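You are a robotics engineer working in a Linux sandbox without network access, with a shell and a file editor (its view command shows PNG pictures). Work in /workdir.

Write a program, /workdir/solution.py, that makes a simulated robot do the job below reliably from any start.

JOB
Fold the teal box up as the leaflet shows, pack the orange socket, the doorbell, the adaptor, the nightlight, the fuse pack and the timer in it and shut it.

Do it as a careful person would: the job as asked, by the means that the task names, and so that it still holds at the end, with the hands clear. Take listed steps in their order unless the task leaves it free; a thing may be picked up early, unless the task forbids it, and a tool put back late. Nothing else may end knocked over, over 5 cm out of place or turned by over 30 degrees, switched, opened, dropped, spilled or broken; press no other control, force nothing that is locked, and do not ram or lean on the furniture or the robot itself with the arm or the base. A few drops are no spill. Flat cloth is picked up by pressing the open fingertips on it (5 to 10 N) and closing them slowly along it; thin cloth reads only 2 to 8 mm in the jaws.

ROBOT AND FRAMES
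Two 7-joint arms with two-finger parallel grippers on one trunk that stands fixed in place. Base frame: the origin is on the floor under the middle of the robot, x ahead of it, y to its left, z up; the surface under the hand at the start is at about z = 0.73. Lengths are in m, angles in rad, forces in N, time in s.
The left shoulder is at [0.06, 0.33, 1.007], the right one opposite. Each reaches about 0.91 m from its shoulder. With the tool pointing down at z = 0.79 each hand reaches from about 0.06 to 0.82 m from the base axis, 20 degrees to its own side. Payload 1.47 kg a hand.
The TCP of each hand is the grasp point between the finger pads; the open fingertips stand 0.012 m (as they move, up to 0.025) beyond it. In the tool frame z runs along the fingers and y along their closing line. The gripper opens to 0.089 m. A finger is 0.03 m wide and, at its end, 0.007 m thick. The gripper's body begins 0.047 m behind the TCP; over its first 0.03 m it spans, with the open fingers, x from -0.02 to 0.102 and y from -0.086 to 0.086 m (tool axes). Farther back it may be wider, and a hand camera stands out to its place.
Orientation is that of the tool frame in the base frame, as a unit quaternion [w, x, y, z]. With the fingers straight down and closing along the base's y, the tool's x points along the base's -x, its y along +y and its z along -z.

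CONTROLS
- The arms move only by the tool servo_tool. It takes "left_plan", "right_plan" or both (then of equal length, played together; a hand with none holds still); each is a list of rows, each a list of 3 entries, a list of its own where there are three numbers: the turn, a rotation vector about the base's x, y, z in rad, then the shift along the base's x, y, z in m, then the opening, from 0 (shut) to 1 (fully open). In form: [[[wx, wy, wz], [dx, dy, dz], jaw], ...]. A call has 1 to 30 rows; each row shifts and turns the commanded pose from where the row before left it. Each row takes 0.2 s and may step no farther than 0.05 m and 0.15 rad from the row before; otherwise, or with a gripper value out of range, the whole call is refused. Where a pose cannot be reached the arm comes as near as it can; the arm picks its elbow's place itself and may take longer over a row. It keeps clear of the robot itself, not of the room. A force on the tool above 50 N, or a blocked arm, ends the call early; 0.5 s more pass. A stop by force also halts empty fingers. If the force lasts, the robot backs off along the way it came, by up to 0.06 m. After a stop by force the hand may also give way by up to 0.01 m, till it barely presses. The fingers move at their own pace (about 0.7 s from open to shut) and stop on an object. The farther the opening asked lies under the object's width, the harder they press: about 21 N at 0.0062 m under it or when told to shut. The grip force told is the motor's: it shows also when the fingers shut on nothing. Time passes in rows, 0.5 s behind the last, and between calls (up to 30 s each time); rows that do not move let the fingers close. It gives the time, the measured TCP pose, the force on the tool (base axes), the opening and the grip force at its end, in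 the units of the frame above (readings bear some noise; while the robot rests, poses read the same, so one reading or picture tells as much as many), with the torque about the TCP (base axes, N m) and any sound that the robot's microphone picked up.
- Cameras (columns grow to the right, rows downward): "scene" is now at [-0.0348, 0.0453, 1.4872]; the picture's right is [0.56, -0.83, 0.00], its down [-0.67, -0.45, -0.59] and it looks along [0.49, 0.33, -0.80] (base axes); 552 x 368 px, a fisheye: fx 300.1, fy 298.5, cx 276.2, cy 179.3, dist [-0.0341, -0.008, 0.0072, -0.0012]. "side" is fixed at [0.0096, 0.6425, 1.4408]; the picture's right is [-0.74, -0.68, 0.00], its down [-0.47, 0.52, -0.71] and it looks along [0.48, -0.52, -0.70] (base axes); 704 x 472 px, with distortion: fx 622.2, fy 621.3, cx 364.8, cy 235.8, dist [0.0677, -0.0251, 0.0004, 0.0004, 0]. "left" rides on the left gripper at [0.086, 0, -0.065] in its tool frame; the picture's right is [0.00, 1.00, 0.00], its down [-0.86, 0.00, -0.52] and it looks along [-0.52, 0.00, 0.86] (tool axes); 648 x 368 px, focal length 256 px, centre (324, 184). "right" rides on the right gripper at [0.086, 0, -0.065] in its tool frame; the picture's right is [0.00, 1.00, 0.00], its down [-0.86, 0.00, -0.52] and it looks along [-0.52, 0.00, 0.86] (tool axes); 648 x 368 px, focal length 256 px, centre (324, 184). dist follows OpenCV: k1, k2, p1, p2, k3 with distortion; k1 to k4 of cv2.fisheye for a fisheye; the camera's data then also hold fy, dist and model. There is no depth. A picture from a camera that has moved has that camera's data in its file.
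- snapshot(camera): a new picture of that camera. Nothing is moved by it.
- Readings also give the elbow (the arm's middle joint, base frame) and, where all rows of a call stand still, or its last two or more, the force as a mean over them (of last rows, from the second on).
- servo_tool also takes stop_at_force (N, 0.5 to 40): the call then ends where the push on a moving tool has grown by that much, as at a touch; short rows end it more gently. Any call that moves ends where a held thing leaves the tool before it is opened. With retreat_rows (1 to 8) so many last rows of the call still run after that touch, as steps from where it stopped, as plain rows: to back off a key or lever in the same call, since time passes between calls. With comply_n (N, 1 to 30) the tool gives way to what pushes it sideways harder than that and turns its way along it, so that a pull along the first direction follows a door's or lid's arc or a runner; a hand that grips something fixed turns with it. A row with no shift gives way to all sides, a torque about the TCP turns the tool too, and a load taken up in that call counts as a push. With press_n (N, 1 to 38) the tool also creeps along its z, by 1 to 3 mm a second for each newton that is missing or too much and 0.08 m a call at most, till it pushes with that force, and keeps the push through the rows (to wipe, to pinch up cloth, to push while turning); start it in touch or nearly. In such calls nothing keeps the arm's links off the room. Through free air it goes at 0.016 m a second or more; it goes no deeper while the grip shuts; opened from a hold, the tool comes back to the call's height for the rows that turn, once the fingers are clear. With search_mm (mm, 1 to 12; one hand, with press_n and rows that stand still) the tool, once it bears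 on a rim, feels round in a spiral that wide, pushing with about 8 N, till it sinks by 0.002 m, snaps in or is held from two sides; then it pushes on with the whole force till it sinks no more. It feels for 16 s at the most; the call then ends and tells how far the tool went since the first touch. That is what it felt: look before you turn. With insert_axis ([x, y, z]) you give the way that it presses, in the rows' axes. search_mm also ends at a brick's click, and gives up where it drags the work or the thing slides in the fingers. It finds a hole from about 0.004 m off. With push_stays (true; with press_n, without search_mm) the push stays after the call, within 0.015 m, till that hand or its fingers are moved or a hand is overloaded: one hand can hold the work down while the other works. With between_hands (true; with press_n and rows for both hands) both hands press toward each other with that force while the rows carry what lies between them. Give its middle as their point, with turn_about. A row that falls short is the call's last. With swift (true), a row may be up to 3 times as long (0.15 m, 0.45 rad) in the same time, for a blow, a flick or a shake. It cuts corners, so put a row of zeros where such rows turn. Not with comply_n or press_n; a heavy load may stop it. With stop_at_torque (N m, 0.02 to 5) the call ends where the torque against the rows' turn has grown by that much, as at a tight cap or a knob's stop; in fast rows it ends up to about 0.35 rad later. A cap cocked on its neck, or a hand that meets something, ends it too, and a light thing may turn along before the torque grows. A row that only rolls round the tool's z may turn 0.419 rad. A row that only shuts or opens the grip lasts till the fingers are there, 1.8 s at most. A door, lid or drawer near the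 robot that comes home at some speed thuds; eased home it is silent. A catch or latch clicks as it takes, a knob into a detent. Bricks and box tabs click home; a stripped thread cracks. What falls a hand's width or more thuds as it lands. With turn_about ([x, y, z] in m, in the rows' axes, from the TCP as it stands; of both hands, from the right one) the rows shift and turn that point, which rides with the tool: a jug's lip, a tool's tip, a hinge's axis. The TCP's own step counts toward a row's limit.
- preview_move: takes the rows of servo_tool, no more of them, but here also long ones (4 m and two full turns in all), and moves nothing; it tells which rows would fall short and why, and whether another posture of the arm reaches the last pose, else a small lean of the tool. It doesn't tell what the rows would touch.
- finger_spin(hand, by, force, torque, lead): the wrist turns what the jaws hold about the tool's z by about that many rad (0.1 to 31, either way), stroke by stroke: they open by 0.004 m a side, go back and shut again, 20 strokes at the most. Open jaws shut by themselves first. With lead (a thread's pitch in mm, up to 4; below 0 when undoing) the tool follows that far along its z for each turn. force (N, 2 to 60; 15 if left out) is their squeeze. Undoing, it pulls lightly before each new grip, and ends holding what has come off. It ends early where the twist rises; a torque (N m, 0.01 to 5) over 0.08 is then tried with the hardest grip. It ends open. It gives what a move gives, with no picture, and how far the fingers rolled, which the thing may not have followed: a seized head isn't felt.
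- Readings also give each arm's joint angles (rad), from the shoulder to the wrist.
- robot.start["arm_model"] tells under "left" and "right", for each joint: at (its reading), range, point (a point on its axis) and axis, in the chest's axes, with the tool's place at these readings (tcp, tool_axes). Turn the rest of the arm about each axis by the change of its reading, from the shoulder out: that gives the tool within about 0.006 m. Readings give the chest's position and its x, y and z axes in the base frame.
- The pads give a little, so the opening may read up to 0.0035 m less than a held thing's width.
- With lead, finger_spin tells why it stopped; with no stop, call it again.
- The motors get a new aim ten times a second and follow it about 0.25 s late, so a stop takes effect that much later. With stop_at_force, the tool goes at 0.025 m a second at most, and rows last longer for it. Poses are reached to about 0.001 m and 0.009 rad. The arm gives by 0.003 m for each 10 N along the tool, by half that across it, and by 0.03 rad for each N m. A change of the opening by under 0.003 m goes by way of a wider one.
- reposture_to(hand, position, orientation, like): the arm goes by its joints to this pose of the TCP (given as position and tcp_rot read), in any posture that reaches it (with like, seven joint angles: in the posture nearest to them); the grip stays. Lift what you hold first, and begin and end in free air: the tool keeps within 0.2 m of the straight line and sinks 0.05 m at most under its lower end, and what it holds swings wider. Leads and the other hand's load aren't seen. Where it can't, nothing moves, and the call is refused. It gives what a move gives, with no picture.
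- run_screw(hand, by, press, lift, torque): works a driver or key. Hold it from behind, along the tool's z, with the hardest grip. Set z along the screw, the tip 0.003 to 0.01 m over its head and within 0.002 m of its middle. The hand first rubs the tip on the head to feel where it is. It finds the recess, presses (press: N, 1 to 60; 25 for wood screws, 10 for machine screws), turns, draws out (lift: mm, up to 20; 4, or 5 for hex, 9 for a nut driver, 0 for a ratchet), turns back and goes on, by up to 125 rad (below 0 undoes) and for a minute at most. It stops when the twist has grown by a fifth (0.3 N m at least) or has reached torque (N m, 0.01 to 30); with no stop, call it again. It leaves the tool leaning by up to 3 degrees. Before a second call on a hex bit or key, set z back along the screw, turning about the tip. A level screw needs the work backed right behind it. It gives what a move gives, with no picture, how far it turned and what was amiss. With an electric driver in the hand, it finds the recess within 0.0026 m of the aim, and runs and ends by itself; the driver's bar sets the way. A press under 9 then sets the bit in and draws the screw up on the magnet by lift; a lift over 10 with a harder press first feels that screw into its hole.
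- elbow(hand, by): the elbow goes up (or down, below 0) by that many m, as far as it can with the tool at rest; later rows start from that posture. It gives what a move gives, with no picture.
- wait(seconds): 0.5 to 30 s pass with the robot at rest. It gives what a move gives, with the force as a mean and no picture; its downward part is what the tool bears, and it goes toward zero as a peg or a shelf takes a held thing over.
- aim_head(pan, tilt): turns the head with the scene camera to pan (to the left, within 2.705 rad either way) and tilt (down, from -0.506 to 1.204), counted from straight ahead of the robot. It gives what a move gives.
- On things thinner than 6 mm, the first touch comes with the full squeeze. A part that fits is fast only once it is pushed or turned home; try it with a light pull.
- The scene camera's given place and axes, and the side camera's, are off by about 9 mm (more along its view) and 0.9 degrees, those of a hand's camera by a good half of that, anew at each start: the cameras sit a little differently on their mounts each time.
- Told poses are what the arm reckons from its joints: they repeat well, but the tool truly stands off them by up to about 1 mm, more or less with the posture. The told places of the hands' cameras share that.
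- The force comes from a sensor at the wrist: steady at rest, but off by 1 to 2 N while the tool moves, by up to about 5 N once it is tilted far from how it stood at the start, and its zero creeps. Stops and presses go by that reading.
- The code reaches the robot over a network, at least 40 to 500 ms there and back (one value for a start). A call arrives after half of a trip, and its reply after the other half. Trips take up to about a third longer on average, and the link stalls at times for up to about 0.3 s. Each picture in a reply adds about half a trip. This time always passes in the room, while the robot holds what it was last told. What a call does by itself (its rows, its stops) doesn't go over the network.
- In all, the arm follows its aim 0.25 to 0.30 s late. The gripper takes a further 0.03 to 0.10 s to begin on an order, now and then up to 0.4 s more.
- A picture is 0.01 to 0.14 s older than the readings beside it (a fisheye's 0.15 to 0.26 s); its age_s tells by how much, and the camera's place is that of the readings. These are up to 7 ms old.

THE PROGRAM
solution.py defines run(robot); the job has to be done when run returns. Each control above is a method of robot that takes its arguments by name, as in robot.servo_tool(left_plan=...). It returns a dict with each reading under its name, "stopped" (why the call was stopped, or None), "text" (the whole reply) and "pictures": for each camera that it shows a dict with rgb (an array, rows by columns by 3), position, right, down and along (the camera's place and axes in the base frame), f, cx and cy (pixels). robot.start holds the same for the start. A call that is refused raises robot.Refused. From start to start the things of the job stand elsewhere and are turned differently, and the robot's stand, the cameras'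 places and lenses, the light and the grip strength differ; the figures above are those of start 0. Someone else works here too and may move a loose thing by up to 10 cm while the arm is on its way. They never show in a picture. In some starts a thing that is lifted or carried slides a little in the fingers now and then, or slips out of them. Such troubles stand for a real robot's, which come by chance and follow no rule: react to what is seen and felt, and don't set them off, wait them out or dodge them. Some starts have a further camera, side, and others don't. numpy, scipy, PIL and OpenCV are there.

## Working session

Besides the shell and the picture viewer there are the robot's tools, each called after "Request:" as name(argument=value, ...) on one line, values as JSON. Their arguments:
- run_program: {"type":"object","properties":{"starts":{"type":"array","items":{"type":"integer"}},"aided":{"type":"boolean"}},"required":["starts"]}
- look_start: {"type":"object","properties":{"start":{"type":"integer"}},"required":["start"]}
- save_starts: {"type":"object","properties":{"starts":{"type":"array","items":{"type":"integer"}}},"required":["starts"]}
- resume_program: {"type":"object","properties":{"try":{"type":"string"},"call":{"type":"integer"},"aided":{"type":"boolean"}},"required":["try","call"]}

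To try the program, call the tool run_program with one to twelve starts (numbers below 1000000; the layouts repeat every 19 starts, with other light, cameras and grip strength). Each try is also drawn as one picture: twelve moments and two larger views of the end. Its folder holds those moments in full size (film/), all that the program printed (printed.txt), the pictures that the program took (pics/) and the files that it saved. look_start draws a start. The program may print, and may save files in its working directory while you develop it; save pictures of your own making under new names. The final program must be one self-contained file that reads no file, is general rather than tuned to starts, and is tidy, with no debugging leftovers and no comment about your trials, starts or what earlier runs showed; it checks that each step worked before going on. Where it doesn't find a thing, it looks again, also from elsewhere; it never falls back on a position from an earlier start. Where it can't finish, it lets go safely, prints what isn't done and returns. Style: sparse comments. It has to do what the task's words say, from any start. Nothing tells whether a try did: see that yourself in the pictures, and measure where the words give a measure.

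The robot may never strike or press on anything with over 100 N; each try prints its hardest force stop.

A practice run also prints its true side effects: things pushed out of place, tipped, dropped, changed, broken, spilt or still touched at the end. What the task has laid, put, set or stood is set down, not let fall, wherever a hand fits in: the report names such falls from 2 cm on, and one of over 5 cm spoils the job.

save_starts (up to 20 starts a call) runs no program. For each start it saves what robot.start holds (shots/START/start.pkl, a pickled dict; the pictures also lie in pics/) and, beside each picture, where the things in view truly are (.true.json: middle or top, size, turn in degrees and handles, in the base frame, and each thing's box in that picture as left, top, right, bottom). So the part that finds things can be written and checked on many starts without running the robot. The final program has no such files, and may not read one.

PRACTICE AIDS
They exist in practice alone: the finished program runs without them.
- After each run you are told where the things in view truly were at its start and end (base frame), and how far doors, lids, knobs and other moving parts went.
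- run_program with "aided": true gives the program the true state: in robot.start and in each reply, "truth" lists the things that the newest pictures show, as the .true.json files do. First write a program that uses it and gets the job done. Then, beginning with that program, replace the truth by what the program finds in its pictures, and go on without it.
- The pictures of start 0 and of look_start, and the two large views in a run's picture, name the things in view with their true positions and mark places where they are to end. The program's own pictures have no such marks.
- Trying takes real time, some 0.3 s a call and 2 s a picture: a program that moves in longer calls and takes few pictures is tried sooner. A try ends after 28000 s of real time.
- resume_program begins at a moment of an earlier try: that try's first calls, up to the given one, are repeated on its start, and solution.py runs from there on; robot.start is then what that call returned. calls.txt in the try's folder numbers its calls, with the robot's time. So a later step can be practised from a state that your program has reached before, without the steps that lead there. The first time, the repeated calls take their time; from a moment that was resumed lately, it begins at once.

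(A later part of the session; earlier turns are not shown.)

View /workdir/runs/076_start255/film/11_1010s.png

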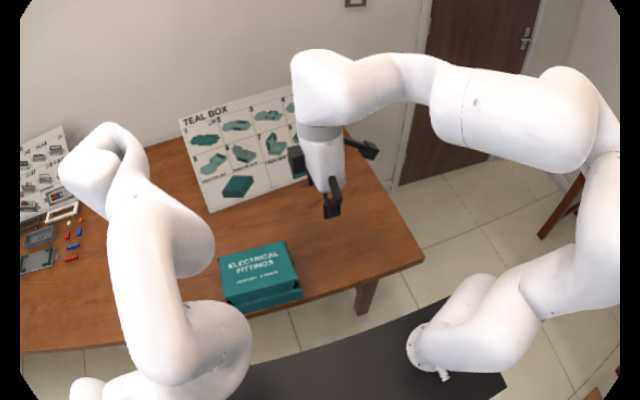

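View /workdir/runs/076_start196/film/09_861s.png

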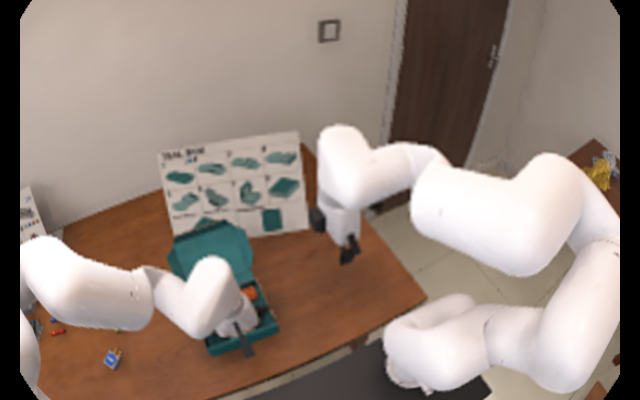

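```bash
cd /workdir; sed -n 1,180p dev/dbg.py | head -120; cat dev/mk dev/final; grep -n "def packing_place" -A8 dev/fold.py; ls runs/076_start196/pics | tail -30
```

```text
# ---- development aids
TEST_TUMBLE=globals().get('TEST_TUMBLE',0)
import time, pickle, base64, zlib, sys, traceback
np.set_printoptions(precision=1, suppress=True, linewidth=250)
def log(*a):
    with open('log.txt','a') as f: print(*a,file=f)
NAMES={'front':'front wall','top':'wall top','inner':'inner wall','back':'back wall','lid':'lid','flap':'lid flap'}
for su,w in ((1,'left'),(-1,'right')):
    NAMES['side',su]=w+' side'; NAMES['wing',su]=w+' lid wing'; NAMES['ear',su,1]=w+' front ear'; NAMES['ear',su,-1]=w+' back ear'
LID=['back','lid','flap']+WINGS
def short(n): return ''.join(w[0] for w in NAMES[n].split())
class Spy:
    drop=None
    def dropping(s,kw):
        rows=[list(r) for r in kw['left_plan']]; gone=np.cumsum([np.linalg.norm(r[1]) for r in rows]); left,s.drop=s.drop,None
        if rows[-1][2]>0: return s.servo_tool(**kw)
        if gone[-1]<left:
            r=s.servo_tool(**kw); s.drop=left-gone[-1]; return r
        k=int(np.argmax(gone>=left)); rows=rows[:k+2]
        for r in rows[k:]: r[2]=min(1,(s.width+8)/88.8)
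        s.servo_tool(**{**kw,'left_plan':rows}); r=dict(s.servo_tool(left_plan=[[[0,0,0],[0,0,0],0]]*3)); log('   FORCED DROP',s.calls)
        r['stopped']='held thing'; r['text']+=f'\nstopped in row {len(rows)} the held thing left'; return r
    def __init__(s,robot,calls): s.r,s.calls,s.start,s.Refused,s.truth,s.shots=robot,calls,robot.start,robot.Refused,{},[]
    def __getattr__(s,k):
        def call(**kw):
            if k=='servo_tool' and s.drop is not None and 'left_plan' in kw and 'right_plan' not in kw: return s.dropping(kw)
            s.calls+=1; r=getattr(s.r,k)(**kw)
            if k!='snapshot':
                with open('trace.pkl','ab') as f: pickle.dump((s.calls,k,kw,{a:b for a,b in r.items() if a not in ('pictures','truth')}),f)
            s.seen={t['name']:t for t in r.get('truth',[])}; s.truth.update(s.seen); return r
        return call
def plain(x):
    if isinstance(x,Frame): return ('F',x.origin,x.axes)
    if isinstance(x,Card): return ('C',plain(x.box),x.angles)
    if isinstance(x,Table): return ('T',vars(x))
    if isinstance(x,Mounts): return ('M',x.values,x.weight)
    if isinstance(x,Pose): return ('P',*x)
    if isinstance(x,Thing): return ('G',vars(x))
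    if isinstance(x,dict): return {k:plain(v) for k,v in x.items()}
    return x
def unplain(x):
    if isinstance(x,dict): return {k:unplain(v) for k,v in x.items()}
    if isinstance(x,tuple) and x and isinstance(x[0],str):
        if x[0]=='F': return Frame(*x[1:])
        if x[0]=='C': return Card(unplain(x[1]),x[2])
        if x[0]=='M': t=Mounts(x[1]); t.weight=x[2]; return t
        if x[0]=='P': return Pose(*x[1:])
        if x[0]=='G': t=Thing.__new__(Thing); vars(t).update(x[1]); return t
        if x[0]=='T':
            t=Table.__new__(Table); vars(t).update(x[1]); t.leaflet=Frame.on_table(*t.leaflet[0,:2],-np.degrees(np.arctan(t.line[0]))).point(TENT); return t
    return x
def true_item(t,th):
    return Frame((*t['centre'][:2],TABLE),turn(z=t['yaw']-90*(t['size'][1]>t['size'][0]))).sub((-th.pins/2,0,0))
class Dbg(Job):
    def __init__(s,robot):
        super().__init__(Spy(robot,0)); s.step=0
        s.aided='truth' in robot.start; s.drops=0; s.rng=np.random.default_rng(int(robot.start['pictures']['left']['rgb'].sum()) if robot.start.get('pictures',{}).get('left') else 0)
        if STATE:
            d=min((unplain(pickle.loads(zlib.decompress(base64.b64decode(x)))) for x in STATE),key=lambda d:sum(np.linalg.norm(d['at'][h].p-robot.start[h+'_position']) for h in HANDS)); s.robot.calls=d.pop('calls'); d.pop('start',0); vars(s).update(d); s.step=globals().get('STEP',s.step)
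            if len(s.mounts.values)<24: s.mounts=Mounts(np.hstack([s.mounts.values.reshape(2,6),np.zeros((2,6))]).ravel()); s.mounts.weight*=20
    def save(s):
        d={k:v for k,v in vars(s).items() if k not in ('robot','state','aided','rng')}; d['calls']=s.robot.calls; d['start']={k:v for k,v in s.robot.start.items() if 'joint' in k}
        pickle.dump(plain(d),open(f'state{s.step}.pkl','wb'))
    def move(s,**k):
        hands=[h for h in HANDS if h in k]; f=sys._getframe(1)
        while f.f_code.co_name in ('both','travel','jaws','views_from','look','measured_from'): f=f.f_back
        try: return super().move(**k)
        finally: s.rep(f'{f.f_code.co_name}:{f.f_lineno}',hands)
    def rep(s,tag,hands=HANDS):
        st=s.state; t=f"[{s.robot.calls} {st['time_s']:.0f}] {tag}"; F=s.box if s.card else Frame.on_table(0,0,0)
        for h in hands:
            p=F.local(st[h+'_position'])
            t+=f" |{h[0]} {p} e{p-F.local(s.at[h].p)} F{s.force(h)@F.axes} g{s.gap(h):.1f} J{np.degrees(st[h+'_joint angles']).round().astype(int)}"
        for l in st['text'].split('\n'):
            if 'out of reach' in l or not l.startswith(('left','right','time','chest','head','truth')): t+=' || '+('touch' if 'as much as was asked' in l else l[:170])
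        log(t)
    def view(s,hand):
        pic=s.call('snapshot',camera=hand)['pictures'][hand]
        v=View(hand,pic,s.mounts.values); v.n=s.robot.calls
        pickle.dump(dict(hand=hand,pic={**pic,'rgb':cv2.imencode('.png',pic['rgb'])[1]},mount=s.mounts.values,truth=s.robot.truth,card=plain(s.card),at=plain(s.at),places=plain(s.places)),open(f'v{v.n:04d}.pkl','wb'))
        return v
    def grasps(s,hand,least,most):
        ok=super().grasps(hand,least,most)
        if ok and s.gap(hand)>14 and s.rng.random()<DROPS*(1 if s.step>2 else .4) and s.drops<4:
            s.robot.width=s.gap(hand); s.robot.drop=s.rng.uniform(.04,.5 if s.step>2 else .25); s.drops+=1
        if ok and hand=='left' and s.gap(hand)<14 and s.step in (11,13) and s.rng.random()<BOXDROPS and s.drops<2:
            s.robot.width=s.gap(hand)+10; s.robot.drop=s.rng.uniform(.03,.12 if s.step==13 else .3); s.drops+=1
        return ok
    def travel(s,**ways):
        way=ways.get('left')
        if s.step==14 and 'left' in s.held and isinstance(way,list) and s.in_tray(way[-1].p) and not s.in_tray(s.at['left'].p) and s.drops<4 and s.rng.random()<TRAYDROPS:
            total=np.linalg.norm(np.diff([s.at['left'].p]+[p.p for p in way],axis=0),axis=1).sum(); u=s.box.local(way[-1].p)[0]
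            s.robot.width=s.gap('left'); s.robot.drop=total-s.rng.uniform(.025,(135-u)/1000); s.drops+=1
        super().travel(**ways)
    def true_card(s):
        T=s.robot.truth; b=T['teal box']
        return Card(Frame.on_table(*b['centre'][:2],(b['yaw'])%360-180),{**s.card.angles,**{n:T['teal box '+w]['now'] for n,w in NAMES.items() if 'teal box '+w in s.fresh}})
    def refresh(s,cams):
        s.fresh={}
        for c in cams:
            try: s.robot.snapshot(camera=c); s.fresh.update(s.robot.seen)
            except s.robot.Refused: pass
    def peek(s,tag,*hands):
        if not PEEK: return
        s.fresh={}
        for h in hands or HANDS: s.view(h); s.fresh.update(s.robot.seen)
        if s.aided:
            c=s.true_card(); log('   peek',tag,s.box.local(c.box.origin)[:2],round(c.box.yaw-s.box.yaw,1),' '.join(f'{short(n)}={c.angles[n]:.0f}' for n in NAMES if 'teal box '+NAMES[n] in s.fresh and abs(c.angles[n])>.5))
    def tell(s,tag,cams=('left','right','scene')):
        if not s.aided: return
        s.refresh(cams); T=s.fresh; t=''
        for n,w in (('teal box lid','lid'),('teal box lid flap','flap'),('teal box front wall','front'),('teal box','base'),('teal box inside','in')):
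            if n in T: t+=f' {w}{s.box.local(T[n]["centre"]) if "centre" in T[n] else ""}'
        log('   tell',tag,t,' '.join(f'{short(n)}={T["teal box "+NAMES[n]]["now"]:.0f}' for n in LID+SIDES+EARS[2:] if 'teal box '+NAMES[n] in T))
    def measure(s,scans,loose=(),states=(),views=None):
        s.fresh={}
        if not views:
            views=[]
#!/usr/bin/env python3
"""mk [from=RUN:STEP] [until=N] [trust=0|1] [peek=0|1] [tries=N]"""
import sys,glob,base64,zlib,pickle,os
os.chdir('/workdir')
o=dict(a.split('=') for a in sys.argv[1:]); state=[]
for rk in o['from'].split(',') if 'from' in o else ():
    r,k=rk.split(':'); d=glob.glob(f'runs/{r}*')[0] if not os.path.isdir('runs/'+r) else 'runs/'+r
    raw=open(f'{d}/state{k}.pkl','rb').read(); state.append(base64.b64encode(zlib.compress(raw)).decode()); print(d,'call',pickle.loads(raw)['calls'])
src=f"TRAYDROPS={o.get('traydrops',0)}\nBOXDROPS={o.get('boxdrops',0)}\nTEST_TUMBLE={o.get('tumble',0)}\nDROPS={o.get('drops',0)}\n"+''.join(open(f'dev/{n}.py').read() for n in 'core see things table work items fold main dbg'.split())
src+=f"STATE={state!r}\nUNTIL={o.get('until',99)}\nTRUST={o.get('trust',0)}\nPEEK={o.get('peek',0)}\nTRIES={o.get('tries',2)}\n"
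open('solution.py','w').write(src); compile(src,'solution.py','exec')
#!/bin/sh
cd /workdir && cat dev/core.py dev/see.py dev/things.py dev/table.py dev/work.py dev/items.py dev/fold.py dev/main.py > solution.py && python3 -m py_compile solution.py && wc solution.py
481_right.json
481_right.png
488_left.json
488_left.png
489_right.json
489_right.png
493_left.json
493_left.png
497_left.json
497_left.png
503_left.json
503_left.png
504_right.json
504_right.png
510_left.json
510_left.png
511_right.json
511_right.png
516_left.json
516_left.png
517_right.json
517_right.png
529_left.json
529_left.png
530_right.json
530_right.png
551_left.json
551_left.png
552_right.json
552_right.png
```

View /workdir/runs/076_start196/pics/510_left.png

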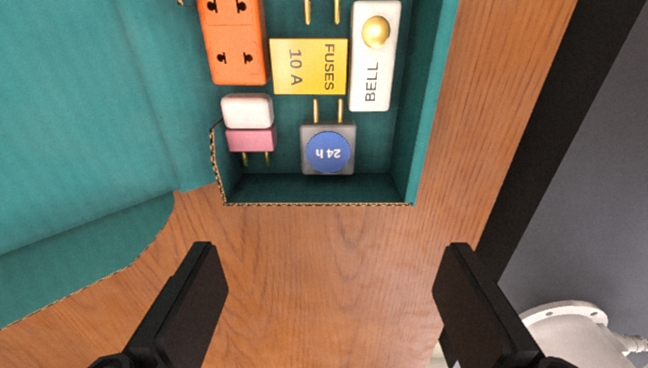

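```bash
cd /workdir; sed -n 120,180p dev/dbg.py; grep -n "def packing_place" -A8 dev/*.py; grep -rn "def fk\|def forward\|arm_model" dev/*.py tmp/*.py 2>/dev/null | head
```

```text
            views=[]
            for h in HANDS: views.append(s.view(h)); s.fresh.update(s.robot.seen)
        else: s.fresh=dict(s.robot.seen)
        before=s.card; t0=time.process_time()
        pickle.dump(dict(card=plain(s.card),scans=scans,loose=loose,states=states,views=[v.n for v in views]),open(f'm{s.robot.calls:04d}.pkl','wb'))
        try: super().measure(scans,loose,states,views)
        except Failed:
            log('   LOST')
            if not (s.aided and TRUST): raise
        t=f'   fit {s.robot.calls} {s.box.origin[:2]*1000} {s.box.yaw:.1f} sup{s.card.support(views)} {time.process_time()-t0:.0f}s '.replace('np.int64','')
        if s.aided:
            c=s.true_card()
            log(t,'err',c.box.local(s.box.origin)[:2],round(s.box.yaw-c.box.yaw,1),' '.join(f'{short(n)}={s.card.angles[n]:.0f}/{c.angles[n]:.0f}' for n in NAMES if (n in scans or 'teal box '+NAMES[n] in s.fresh) and (n in scans or abs(c.angles[n]-s.card.angles[n])>3.5)))
            if TRUST: s.card=Card(s.box if np.linalg.norm(c.box.local(s.box.origin))<2 and abs(s.box.yaw-c.box.yaw)<1 else c.box,c.angles)
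        else: log(t,' '.join(f'{short(n)}={s.card.angles[n]:.0f}' for n in NAMES if abs(s.card.angles[n])>.5))
        return s.card.angles
    def spot(s,name,views,close=False):
        old=s.places.get(name); t0=time.process_time(); ok=super().spot(name,views,close); t=f'   spot {name} {ok} '; th=s.things[name]
        if name in s.fallen: t+=f'fallen v{views[0].n} {time.process_time()-t0:.0f}s '+('up ' if th is THINGS[name] else 'down ' if th.flat else f'BLOT {th.length:.0f}x{th.width:.0f} ')
        if ok and old and np.linalg.norm(old.origin-s.places[name].origin)>.008: t+=f'MOVED {1000*np.linalg.norm(old.origin-s.places[name].origin):.0f} '
        if ok:
            f=s.places[name]; t+=f'{f.origin[:2]*1000} {f.yaw:.0f}'+(f' tray{s.box.local(f.origin)}' if s.in_tray(f.origin) else '')
            if name in s.robot.truth:
                g=true_item(s.robot.truth[name],THINGS[name]); per=360 if THINGS[name].pins else 180
                t+=f' err {g.local(f.origin)[:2]} {(f.yaw-g.yaw+per/2)%per-per/2:.0f}'+(f' z{(f.origin[2]-TABLE)*1000+th.height/2:.0f}/{s.robot.truth[name]["centre"][2]*1000-730:.0f}' if name in s.fallen else '')
        log(t); return ok
    def spot_toppled(s,name,views,flat):
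        keep=Thing.posed; got=[]
        def posed(*a): got.append(keep(*a)); return got[-1]
        Thing.posed=posed; corner=Frame.on_table(*s.places[name].origin[:2] - 0.16, 0).sub((0, 0, -4))
        t0=time.process_time(); ok=super().spot_toppled(name,views,flat); Thing.posed=keep; cell,axes,share=got[0]; mid=corner.point(cell*4); T=s.robot.truth.get(name); th=s.things[name]
        log(f'   toppled {name} {ok} flat {flat}->{th.flat} fallen v{",".join(str(v.n) for v in views)} {time.process_time()-t0:.0f}s share {share:.2f} box{s.box.local(mid)} up{abs(axes[2])*10} size{np.array(th.size)}'+(f' err{(mid-T["centre"])*1000}' if T else '')); return ok
def print(*a,p=print,**k):
    p(*a,**k)
    if not k: log('   PRINT',*a)
def tumble(job):
    def drop(job,name):
        grip=take(job,name,True)
        if not grip: return
        other=job.rng.choice([n for n in THINGS if n!=name]); mode=job.rng.integers(3); f=job.places[other]; th=THINGS[name]
        at=Frame.on_table(*(np.clip(f.origin[:2]+job.rng.normal(size=2)*.02,(.36,.2),(.6,.4))),job.rng.uniform(-30,30)-grip.az)
        pose=raised(hand_at(th,at,grip._replace(tilt=(0,-50,-65)[mode])),45)
        job.travel(left=[job.lifted('left',75),pose]); job.move(left=job.at['left']._replace(gap=span_of(th,grip)+20)) ; job.held.clear()
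        job.jaws(left=0); log('   FORCED DROP',name,mode,job.robot.calls); raise Slipped()
    for name in job.rng.permutation(list(THINGS))[:4]:
        name=str(name); handle(job,drop,name); clear_space(job); log('   CLEARED',space_cleared(job))
if TEST_TUMBLE: STEPS=STEPS[:2]+(('tumble',tumble,lambda j:True),)
def run(robot):
    job=Dbg(robot)
    try:
        for k in range(job.step,min(UNTIL if UNTIL>0 else job.step-UNTIL,len(STEPS))):
            job.step=k; job.save(); name,act,check=STEPS[k]; log(f'== {k} {name} call {job.robot.calls} t {job.state["time_s"]:.0f}')
            def checked(job):
                ok=check(job)
                if not ok: log('   NOT DONE')
                return ok
            carry_out(job,name,act,checked)
            if k==0: log('   table',round(job.table.edge,3),job.table.line*1000,job.table.leaflet[0]*1000,job.mounts.values,job.box.origin*1000,job.box.yaw)
        job.step=k+1; job.save(); log('== END',job.robot.calls,job.state['time_s'])
    except Exception as e:
        log('== FAILED',repr(e) if isinstance(e,Failed) else traceback.format_exc()); job.refresh(('side','scene','left','right')); job.let_go()
dev/table.py:48:def packing_place(table):
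dev/table.py-49-    x = min(0.38, table.foot(np.array([-0.17, 0.15])).min() - 0.235)
dev/table.py-50-    return Frame.on_table(max(x, table.edge + 0.078), 0, 90)
tmp/emu.py:12:        s.cmd={h:s.arm[h].fk(s.q[h])[:2] for h in HANDS}; s.rec=[]; s.elbows=s.calls=s.nrows=0; s.start={**s.state(),'arm_model':M}; s.tag=''; s.dev=0
tmp/ik.py:5:M=pickle.load(open('/workdir/shots/0/start.pkl','rb'))['arm_model']
tmp/ik.py:11:    def fk(s,q):
```

```bash
cd /workdir; sed -n 400,424p runs/076_start255/calls.txt; cat tmp/ik.py; cat tmp/emu.py; cat dev/table.py; cat runs/076_start255/pics/421_right.json; ls runs/076_start255/pics | tail -8
```

```text
400 883.0 s servo_tool
401 884.1 s servo_tool
402 886.1 s servo_tool
403 886.3 s snapshot
404 886.5 s snapshot
405 890.9 s servo_tool
406 894.8 s servo_tool
407 896.0 s elbow
408 897.1 s servo_tool
409 897.2 s snapshot
410 897.4 s snapshot
411 902.2 s servo_tool
412 903.1 s servo_tool
413 906.6 s servo_tool
414 911.7 s servo_tool
415 915.5 s servo_tool
416 936.2 s wait
417 939.2 s servo_tool
418 942.7 s servo_tool
419 944.1 s elbow
420 944.3 s snapshot
421 944.5 s snapshot
422 951.2 s servo_tool
423 952.4 s elbow
424 956.1 s servo_tool
import sys,pickle,numpy as np
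sys.path.insert(0,'/workdir/tmp'); from tr import trace,tags
from scipy.spatial.transform import Rotation as R
np.set_printoptions(precision=0,suppress=True,linewidth=200)
M=pickle.load(open('/workdir/shots/0/start.pkl','rb'))['arm_model']
def rod(a,t):
    K=np.array([[0,-a[2],a[1]],[a[2],0,-a[0]],[-a[1],a[0],0]]); return np.eye(3)+np.sin(t)*K+(1-np.cos(t))*K@K
class Arm:
    def __init__(s,h):
        m=M[h]; s.q0=np.array(m['at']); s.P=np.array(m['point']); s.A=np.array(m['axis']); s.A/=np.linalg.norm(s.A,axis=1)[:,None]; s.t=np.array(m['tcp']); s.T=np.array(m['tool_axes']).T; s.lim=np.array(m['range'])
    def fk(s,q):
        Rm,t=np.eye(3),np.zeros(3); P=[];A=[]
        for k in range(7):
            P.append(Rm@s.P[k]+t); A.append(Rm@s.A[k]); r=rod(s.A[k],q[k]-s.q0[k]); t=t+Rm@(s.P[k]-r@s.P[k]); Rm=Rm@r
        p=Rm@s.t+t; P=np.array(P); A=np.array(A)
        return p,Rm@s.T,np.vstack([np.cross(A,p-P).T,A.T]),P
    def go(s,q,p,Rt,W=np.ones(7),null=None,n=6):
        for i in range(n):
            p0,R0,J,_=s.fk(q); e=np.r_[p-p0,R.from_matrix(Rt@R0.T).as_rotvec()]
            Jp=(J*W).T@np.linalg.inv((J*W)@J.T+1e-6*np.eye(6)); dq=Jp@e
            if null is not None and i==0: dq=dq+(np.eye(7)-Jp@J)@null(q)
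            q=np.clip(q+dq,*s.lim.T)
        return q
if __name__=='__main__':
    run,h=sys.argv[1:3]; a=Arm(h); q=None; errs=[]
    for n,k,kw,r in trace(run):
        qn=np.array(r[h+'_joint angles'])
        if q is not None and h+'_plan' in kw and 'out of reach' not in r['text']:
            p,Rt,_,_=a.fk(q); q1=q
            for w,d,_ in kw[h+'_plan']:
                p=p+d; Rt=R.from_rotvec(w).as_matrix()@Rt; q1=a.go(q1,p,Rt)
            e=np.degrees(q1-qn); errs.append(abs(e).max())
            if abs(e).max()>float(sys.argv[3]): print(n,len(kw[h+'_plan']),np.degrees(q),np.degrees(qn),e)
        q=qn
    print(np.percentile(errs,[50,75,90,100]))
"""Dry run of the real motion code on a kinematic emulator."""
import sys,pickle,json,glob,os
os.chdir('/workdir'); sys.path.insert(0,'tmp'); from ik import Arm,M
STATE=''; exec(''.join(open(f'dev/{n}.py').read() for n in 'core see things table work items fold main dbg'.split()))
exec(os.environ.get('X',''))
CHEST=np.array([0,0,1.007])
def segd(a,b,c,d):
    t=np.linspace(0,1,9)[:,None]; return np.linalg.norm((a+t*(b-a))[:,None]-(c+t*(d-c)),axis=2).min()
class Fake:
    def __init__(s,start):
        s.arm={h:Arm(h) for h in HANDS}; s.q={h:np.array(start[h+'_joint angles']) for h in HANDS}; s.gap={h:.0888 for h in HANDS}
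        s.cmd={h:s.arm[h].fk(s.q[h])[:2] for h in HANDS}; s.rec=[]; s.elbows=s.calls=s.nrows=0; s.start={**s.state(),'arm_model':M}; s.tag=''; s.dev=0
    def state(s,text=''):
        d=dict(text=text,stopped=None,time_s=0)
        for h in HANDS:
            p,Rm=s.cmd[h]; d.update({h+'_position':p+CHEST,h+'_tcp_rot':np.roll(Rotation.from_matrix(Rm).as_quat(),1),h+'_finger_gap':s.gap[h],h+'_joint angles':s.q[h],h+'_ft_force':np.zeros(3)})
        return d
    def note(s,hands):
        P={}
        for h in HANDS:
            p,Rm,J,pts=s.arm[h].fk(s.q[h]); P[h]=np.vstack([pts[[3,4,6]],p-.12*Rm[:,2]])+CHEST
        aa=min(segd(*P['left'][i:i+2],*P['right'][k:k+2]) for i in range(3) for k in range(3))
        for h in hands: s.rec.append((s.tag,h,np.degrees(s.q[h]),Pose(s.cmd[h][0]+CHEST,s.cmd[h][1],s.gap[h]*1000),np.linalg.norm(s.arm[h].fk(s.q[h])[0]-s.cmd[h][0])*1000,aa*1000,P[h]))
    def servo_tool(s,**k):
        plans={h:k[h+'_plan'] for h in HANDS if h+'_plan' in k}; s.calls+=1
        for i in range(len(next(iter(plans.values())))):
            s.nrows+=1
            for h,rows in plans.items():
                w,d,g=rows[i]; assert np.linalg.norm(w)<.15 and np.linalg.norm(d)<.05,(s.tag,w,d)
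                s.cmd[h]=s.cmd[h][0]+d,Rotation.from_rotvec(w).as_matrix()@s.cmd[h][1]; s.gap[h]=g*.0888
                s.q[h]=s.arm[h].go(s.q[h],*s.cmd[h],n=3)
            s.note(plans)
        if 'stop_at_force' in k:
            for h in plans: s.cmd[h]=s.cmd[h][0]+(0,0,.0),s.cmd[h][1]
        return s.state()
    def elbow(s,hand,by):
        a=s.arm[hand]; s.elbows+=1
        for i in range(80):
            p,Rm,J,P=a.fk(s.q[hand]); n=np.linalg.svd(J)[2][-1]*.04
            z=[a.fk(s.q[hand]+sg*n)[3][3,2] for sg in (1,-1)]
            if max(z)<=P[3,2]: break
            s.q[hand]=a.go(s.q[hand]+n*(1 if z[0]>z[1] else -1),*s.cmd[hand],n=1)
        s.note([hand]); return s.state()
    class Refused(Exception): pass
    def reposture_to(s,hand,position,orientation,like):
        a=s.arm[hand]; p=np.array(position)-CHEST; Rt=Rotation.from_quat(np.roll(orientation,-1)).as_matrix(); like=np.array(like); s.tag='swing'
        def err(x):
            p1,R1,_,_=a.fk(x); return np.r_[1000*(p1-p),200*(R1-Rt).ravel(),.3*(x-like)]
        q=least_squares(err,like).x; q0=s.q[hand]; p0=s.cmd[hand][0]; way=[]
        for k in np.linspace(0,1,9):
            s.q[hand]=q0+k*(q-q0); s.cmd[hand]=a.fk(s.q[hand])[:2]; s.note([hand]); way.append(s.cmd[hand][0]-p0-k*(p-p0))
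        s.cmd[hand]=p,Rt; way=np.array(way)*1000
        if os.environ.get('V'): print('swing',hand,np.degrees(q0).round(),np.degrees(q).round(),way.min(0).round(),way.max(0).round())
        return s.state()
    def wait(s,seconds): return s.state()
class Dry(Job):
    def move(s,**k):
        f=sys._getframe(1)
        while f.f_code.co_name in ('both','travel','jaws','views_from','look'): f=f.f_back
        s.robot.tag=f'{f.f_code.co_name}:{f.f_lineno}'; return super().move(**k)
    def gap(s,h): return 9 if hasattr(s,'mounts') else 88.8
    def force(s,h): return s.box.axes[:,0]*SIDE[h]*s.fake
    def peek(s,*a): pass
    def measure(s,*a): return s.card.angles
    def view(s,h): return None
    def spot(s,*a,**k): return True
def holds(*a): return True
def setup(n):
    st=unplain(pickle.load(open(f'tmp/states/{n}.pkl','rb'))); j=Dry(Fake(st['start'])); j.fake=0
    return j,st
def report(rec,table,limit=22):
    out=[]; w={}
    for tag,h,q,p,err,aa,P in rec:
        lim=np.degrees(Arm_lim); m=np.minimum(q-lim[:,0],lim[:,1]-q); m[3]+=10
        for key,val,bad in (('short',-err,-1),(f'J{m.argmin()+1}',m.min(),12),('j3',-abs(q[2]),-100),('j6',q[5],-5),('aa',aa,105),('lf',clearance(p,table.leaflet),-8),('ey',abs(P[0][1])*1000,150)):
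            if val<bad and val<w.get((key,h),(1e9,))[0]: w[key,h]=(val,tag)
    return ' '.join(f'{k}{h[0]}={abs(v[0]) if k in ("short","j3","j5") else v[0]:.0f}@{v[1]}' for (k,h),v in w.items())
Arm_lim=Arm('left').lim
def one(n):
    j,st=setup(n); out=f'{n:2}'; Card.searched=lambda s,*a:st['card']; Card.fitted=lambda s,*a,**k:s; Card.support=lambda s,*a:(999,999)
    globals()['Table']=lambda *a:st['table']; j.places=st['places']
    for k,(name,step) in enumerate(STEPS):
        j.robot.rec=[]
        if k==3: j.force=lambda h,c=[0]: (c.__setitem__(0,c[0]+1),j.box.axes[:,0]*SIDE[h]*(0 if c[0]<=2 else 14))[1]
        try: step(j)
        except Failed as e: out+=f' [{k} {e}]'
        if os.environ.get('V')=='2' and k in eval(os.environ['K']):
            last={}
            for tag,h,q,*_ in j.robot.rec: last[tag,h]=q
            for (tag,h),q in last.items(): print(k,tag,h,q.round().astype(int))
        r=report(j.robot.rec,j.table)
        if r: out+=f' [{k} {r}]'
    return out+f' e{j.robot.elbows} c{j.robot.calls} r{j.robot.nrows} dev{j.robot.dev:.0f}'
if __name__=='__main__':
    from multiprocessing import Pool
    ns=list(map(int,sys.argv[1:])) or sorted(int(os.path.basename(f)[:-4]) for f in glob.glob('tmp/states/*.pkl'))
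    with Pool(2,maxtasksperchild=1) as p:
        for l in p.imap(one,ns): print(l,flush=True)


PLAN = np.mgrid[0.1:0.95:0.005, -0.55:0.6:0.005, 0:1].transpose(1, 2, 3, 0)[:, :, 0] + (0, 0, TABLE)

# The front leaf and the open left end of the leaflet, counted from its left foot.
TENT = np.array([(0.42 * z, -y, z) for y in range(0, 470, 10) for z in range(0, 280, 10)]
                + [(x, 0, z) for z in range(0, 270, 10) for x in np.arange(0.42 * z + 10, 228 - 0.42 * z, 10)])


class Table:
    """The bare table top on PLAN, its near edge, and the leaflet that stands at the back of it."""

    def __init__(self, views, card):
        votes = np.array([view.vote('wood', PLAN) * sample(view.clear, view.pixels(PLAN)) for view in views])
        covered = np.isfinite(card.hits(card.box.point((0, 0, 1e4)), PLAN.reshape(-1, 3))).reshape(PLAN.shape[:2])
        self.bare = cv2.morphologyEx(((votes.max(0) > 0) | covered).astype(np.uint8), cv2.MORPH_CLOSE, disc(3))
        x, y = PLAN[:, 0, 0], PLAN[0, :, 1]
        self.edge = np.median(x[cv2.morphologyEx(self.bare, cv2.MORPH_OPEN, disc(5)).argmax(0)][abs(y - 0.1) < 0.35])
        paper = (votes.min(0) < 0) & (self.bare == 0) & (x > self.edge + 0.2)[:, None]
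        paper = cv2.morphologyEx(paper.astype(np.uint8), cv2.MORPH_OPEN, disc(13))
        foot = np.where(paper.any(0) & (y > -0.4), x[paper.argmax(0)] - 0.0025, np.inf)
        lines = [(at, slope) for at in np.arange(self.edge + 0.23, 0.93, 0.003) for slope in np.arange(-0.5, 0.5, 0.02)]
        on = max((abs(at + slope * y - foot) < 0.006 for at, slope in lines), key=np.sum)
        if on.sum() < 30:
            raise Failed('the leaflet was not found')
        on &= abs(y - np.median(y[on])) < 0.3
        self.line = np.polyfit(y[on], foot[on], 1)
        left = y[np.flatnonzero(np.convolve(on, np.ones(9), 'same') > 6).max()] + 0.035
        self.leaflet = Frame.on_table(self.foot(left), left, -np.degrees(np.arctan(self.line[0]))).point(TENT)

    def foot(self, y):
        return np.polyval(self.line, y)

    def clear(self, pose, approach=0):
        """Whether the hand stays off the leaflet in this pose and on so many mm of the way there."""
        return all(clearance(drawn_back(pose, back), self.leaflet) > 3 for back in range(0, approach + 1, 40))

    def setback(self, pose):
        """How far toward the robot the pose has to be moved to be off the leaflet."""
        return next(by for by in range(0, 1000, 4) if self.clear(drawn_in(pose, by)))


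def folding_place(table):
    x = min(max(0.45, table.edge + 0.16), table.foot(np.array([0, 0.1])).min() - 0.205)
    return Frame.on_table(x, 0, 0)


def packing_place(table):
    x = min(0.38, table.foot(np.array([-0.17, 0.15])).min() - 0.235)
    return Frame.on_table(max(x, table.edge + 0.078), 0, 90)
459_left.json
459_left.png
460_right.json
460_right.png
471_left.json
471_left.png
472_right.json
472_right.pngcat: runs/076_start255/pics/421_right.json: No such file or directory
```

```bash
cd /workdir; ls -d runs/*_start{8,27,84,103,122,141,160,179,198,217,236,255,274} 2>/dev/null; ls runs/*_start{84,103,122,141,160,179,198,217,236}/state1[567].pkl 2>/dev/null; for f in $(ls runs/076_start255/pics/*.json | tail -4); do echo $f; cat $f | head -c 600; echo; done; cat dev/lg
```

```text
runs/043_start27
runs/058_start84
runs/062_start103
runs/064_start122
runs/065_start141
runs/071_start160
runs/073_start179
runs/074_start179
runs/075_start179
runs/075_start198
runs/075_start217
runs/075_start236
runs/076_start255
runs/076_start274
runs/058_start84/state15.pkl
runs/058_start84/state16.pkl
runs/058_start84/state17.pkl
runs/062_start103/state15.pkl
runs/062_start103/state16.pkl
runs/062_start103/state17.pkl
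runs/064_start122/state15.pkl
runs/064_start122/state16.pkl
runs/064_start122/state17.pkl
runs/071_start160/state15.pkl
runs/071_start160/state16.pkl
runs/071_start160/state17.pkl
runs/076_start255/pics/459_left.json
{"position": [0.3783, 0.2578, 0.9866], "right": [1.0, -0.0076, 0.0], "down": [-0.0065, -0.854, 0.5204], "along": [-0.0039, -0.5203, -0.854], "f": 256.2, "cx": 324.0, "cy": 184.0, "age_s": 0.024}
runs/076_start255/pics/460_right.json
{"position": [0.3772, -0.2548, 0.9858], "right": [-1.0, 0.0046, -0.0016], "down": [0.003, 0.856, 0.5169], "along": [0.0037, 0.5169, -0.856], "f": 256.2, "cx": 324.0, "cy": 184.0, "age_s": 0.019}
runs/076_start255/pics/471_left.json
{"position": [0.3776, 0.2563, 0.9851], "right": [1.0, -0.0002, 0.0005], "down": [-0.0004, -0.8542, 0.52], "along": [0.0004, -0.52, -0.8542], "f": 256.2, "cx": 324.0, "cy": 184.0, "age_s": 0.025}
runs/076_start255/pics/472_right.json
{"position": [0.3772, -0.2568, 0.9854], "right": [-1.0, 0.0039, -0.001], "down": [0.0028, 0.8534, 0.5212], "along": [0.0029, 0.5212, -0.8534], "f": 256.2, "cx": 324.0, "cy": 184.0, "age_s": 0.021}
#!/bin/bash
# lg RUN [pattern]
for d in runs/$1*; do echo "## $d"; grep -E "${2:-FAILED|NOT DONE|LOST|MOVED|False|PRINT|END|Error}" $d/log.txt | sed 's/ J\[[^]]*\]//g' | cut -c1-${W:-200}; done
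```

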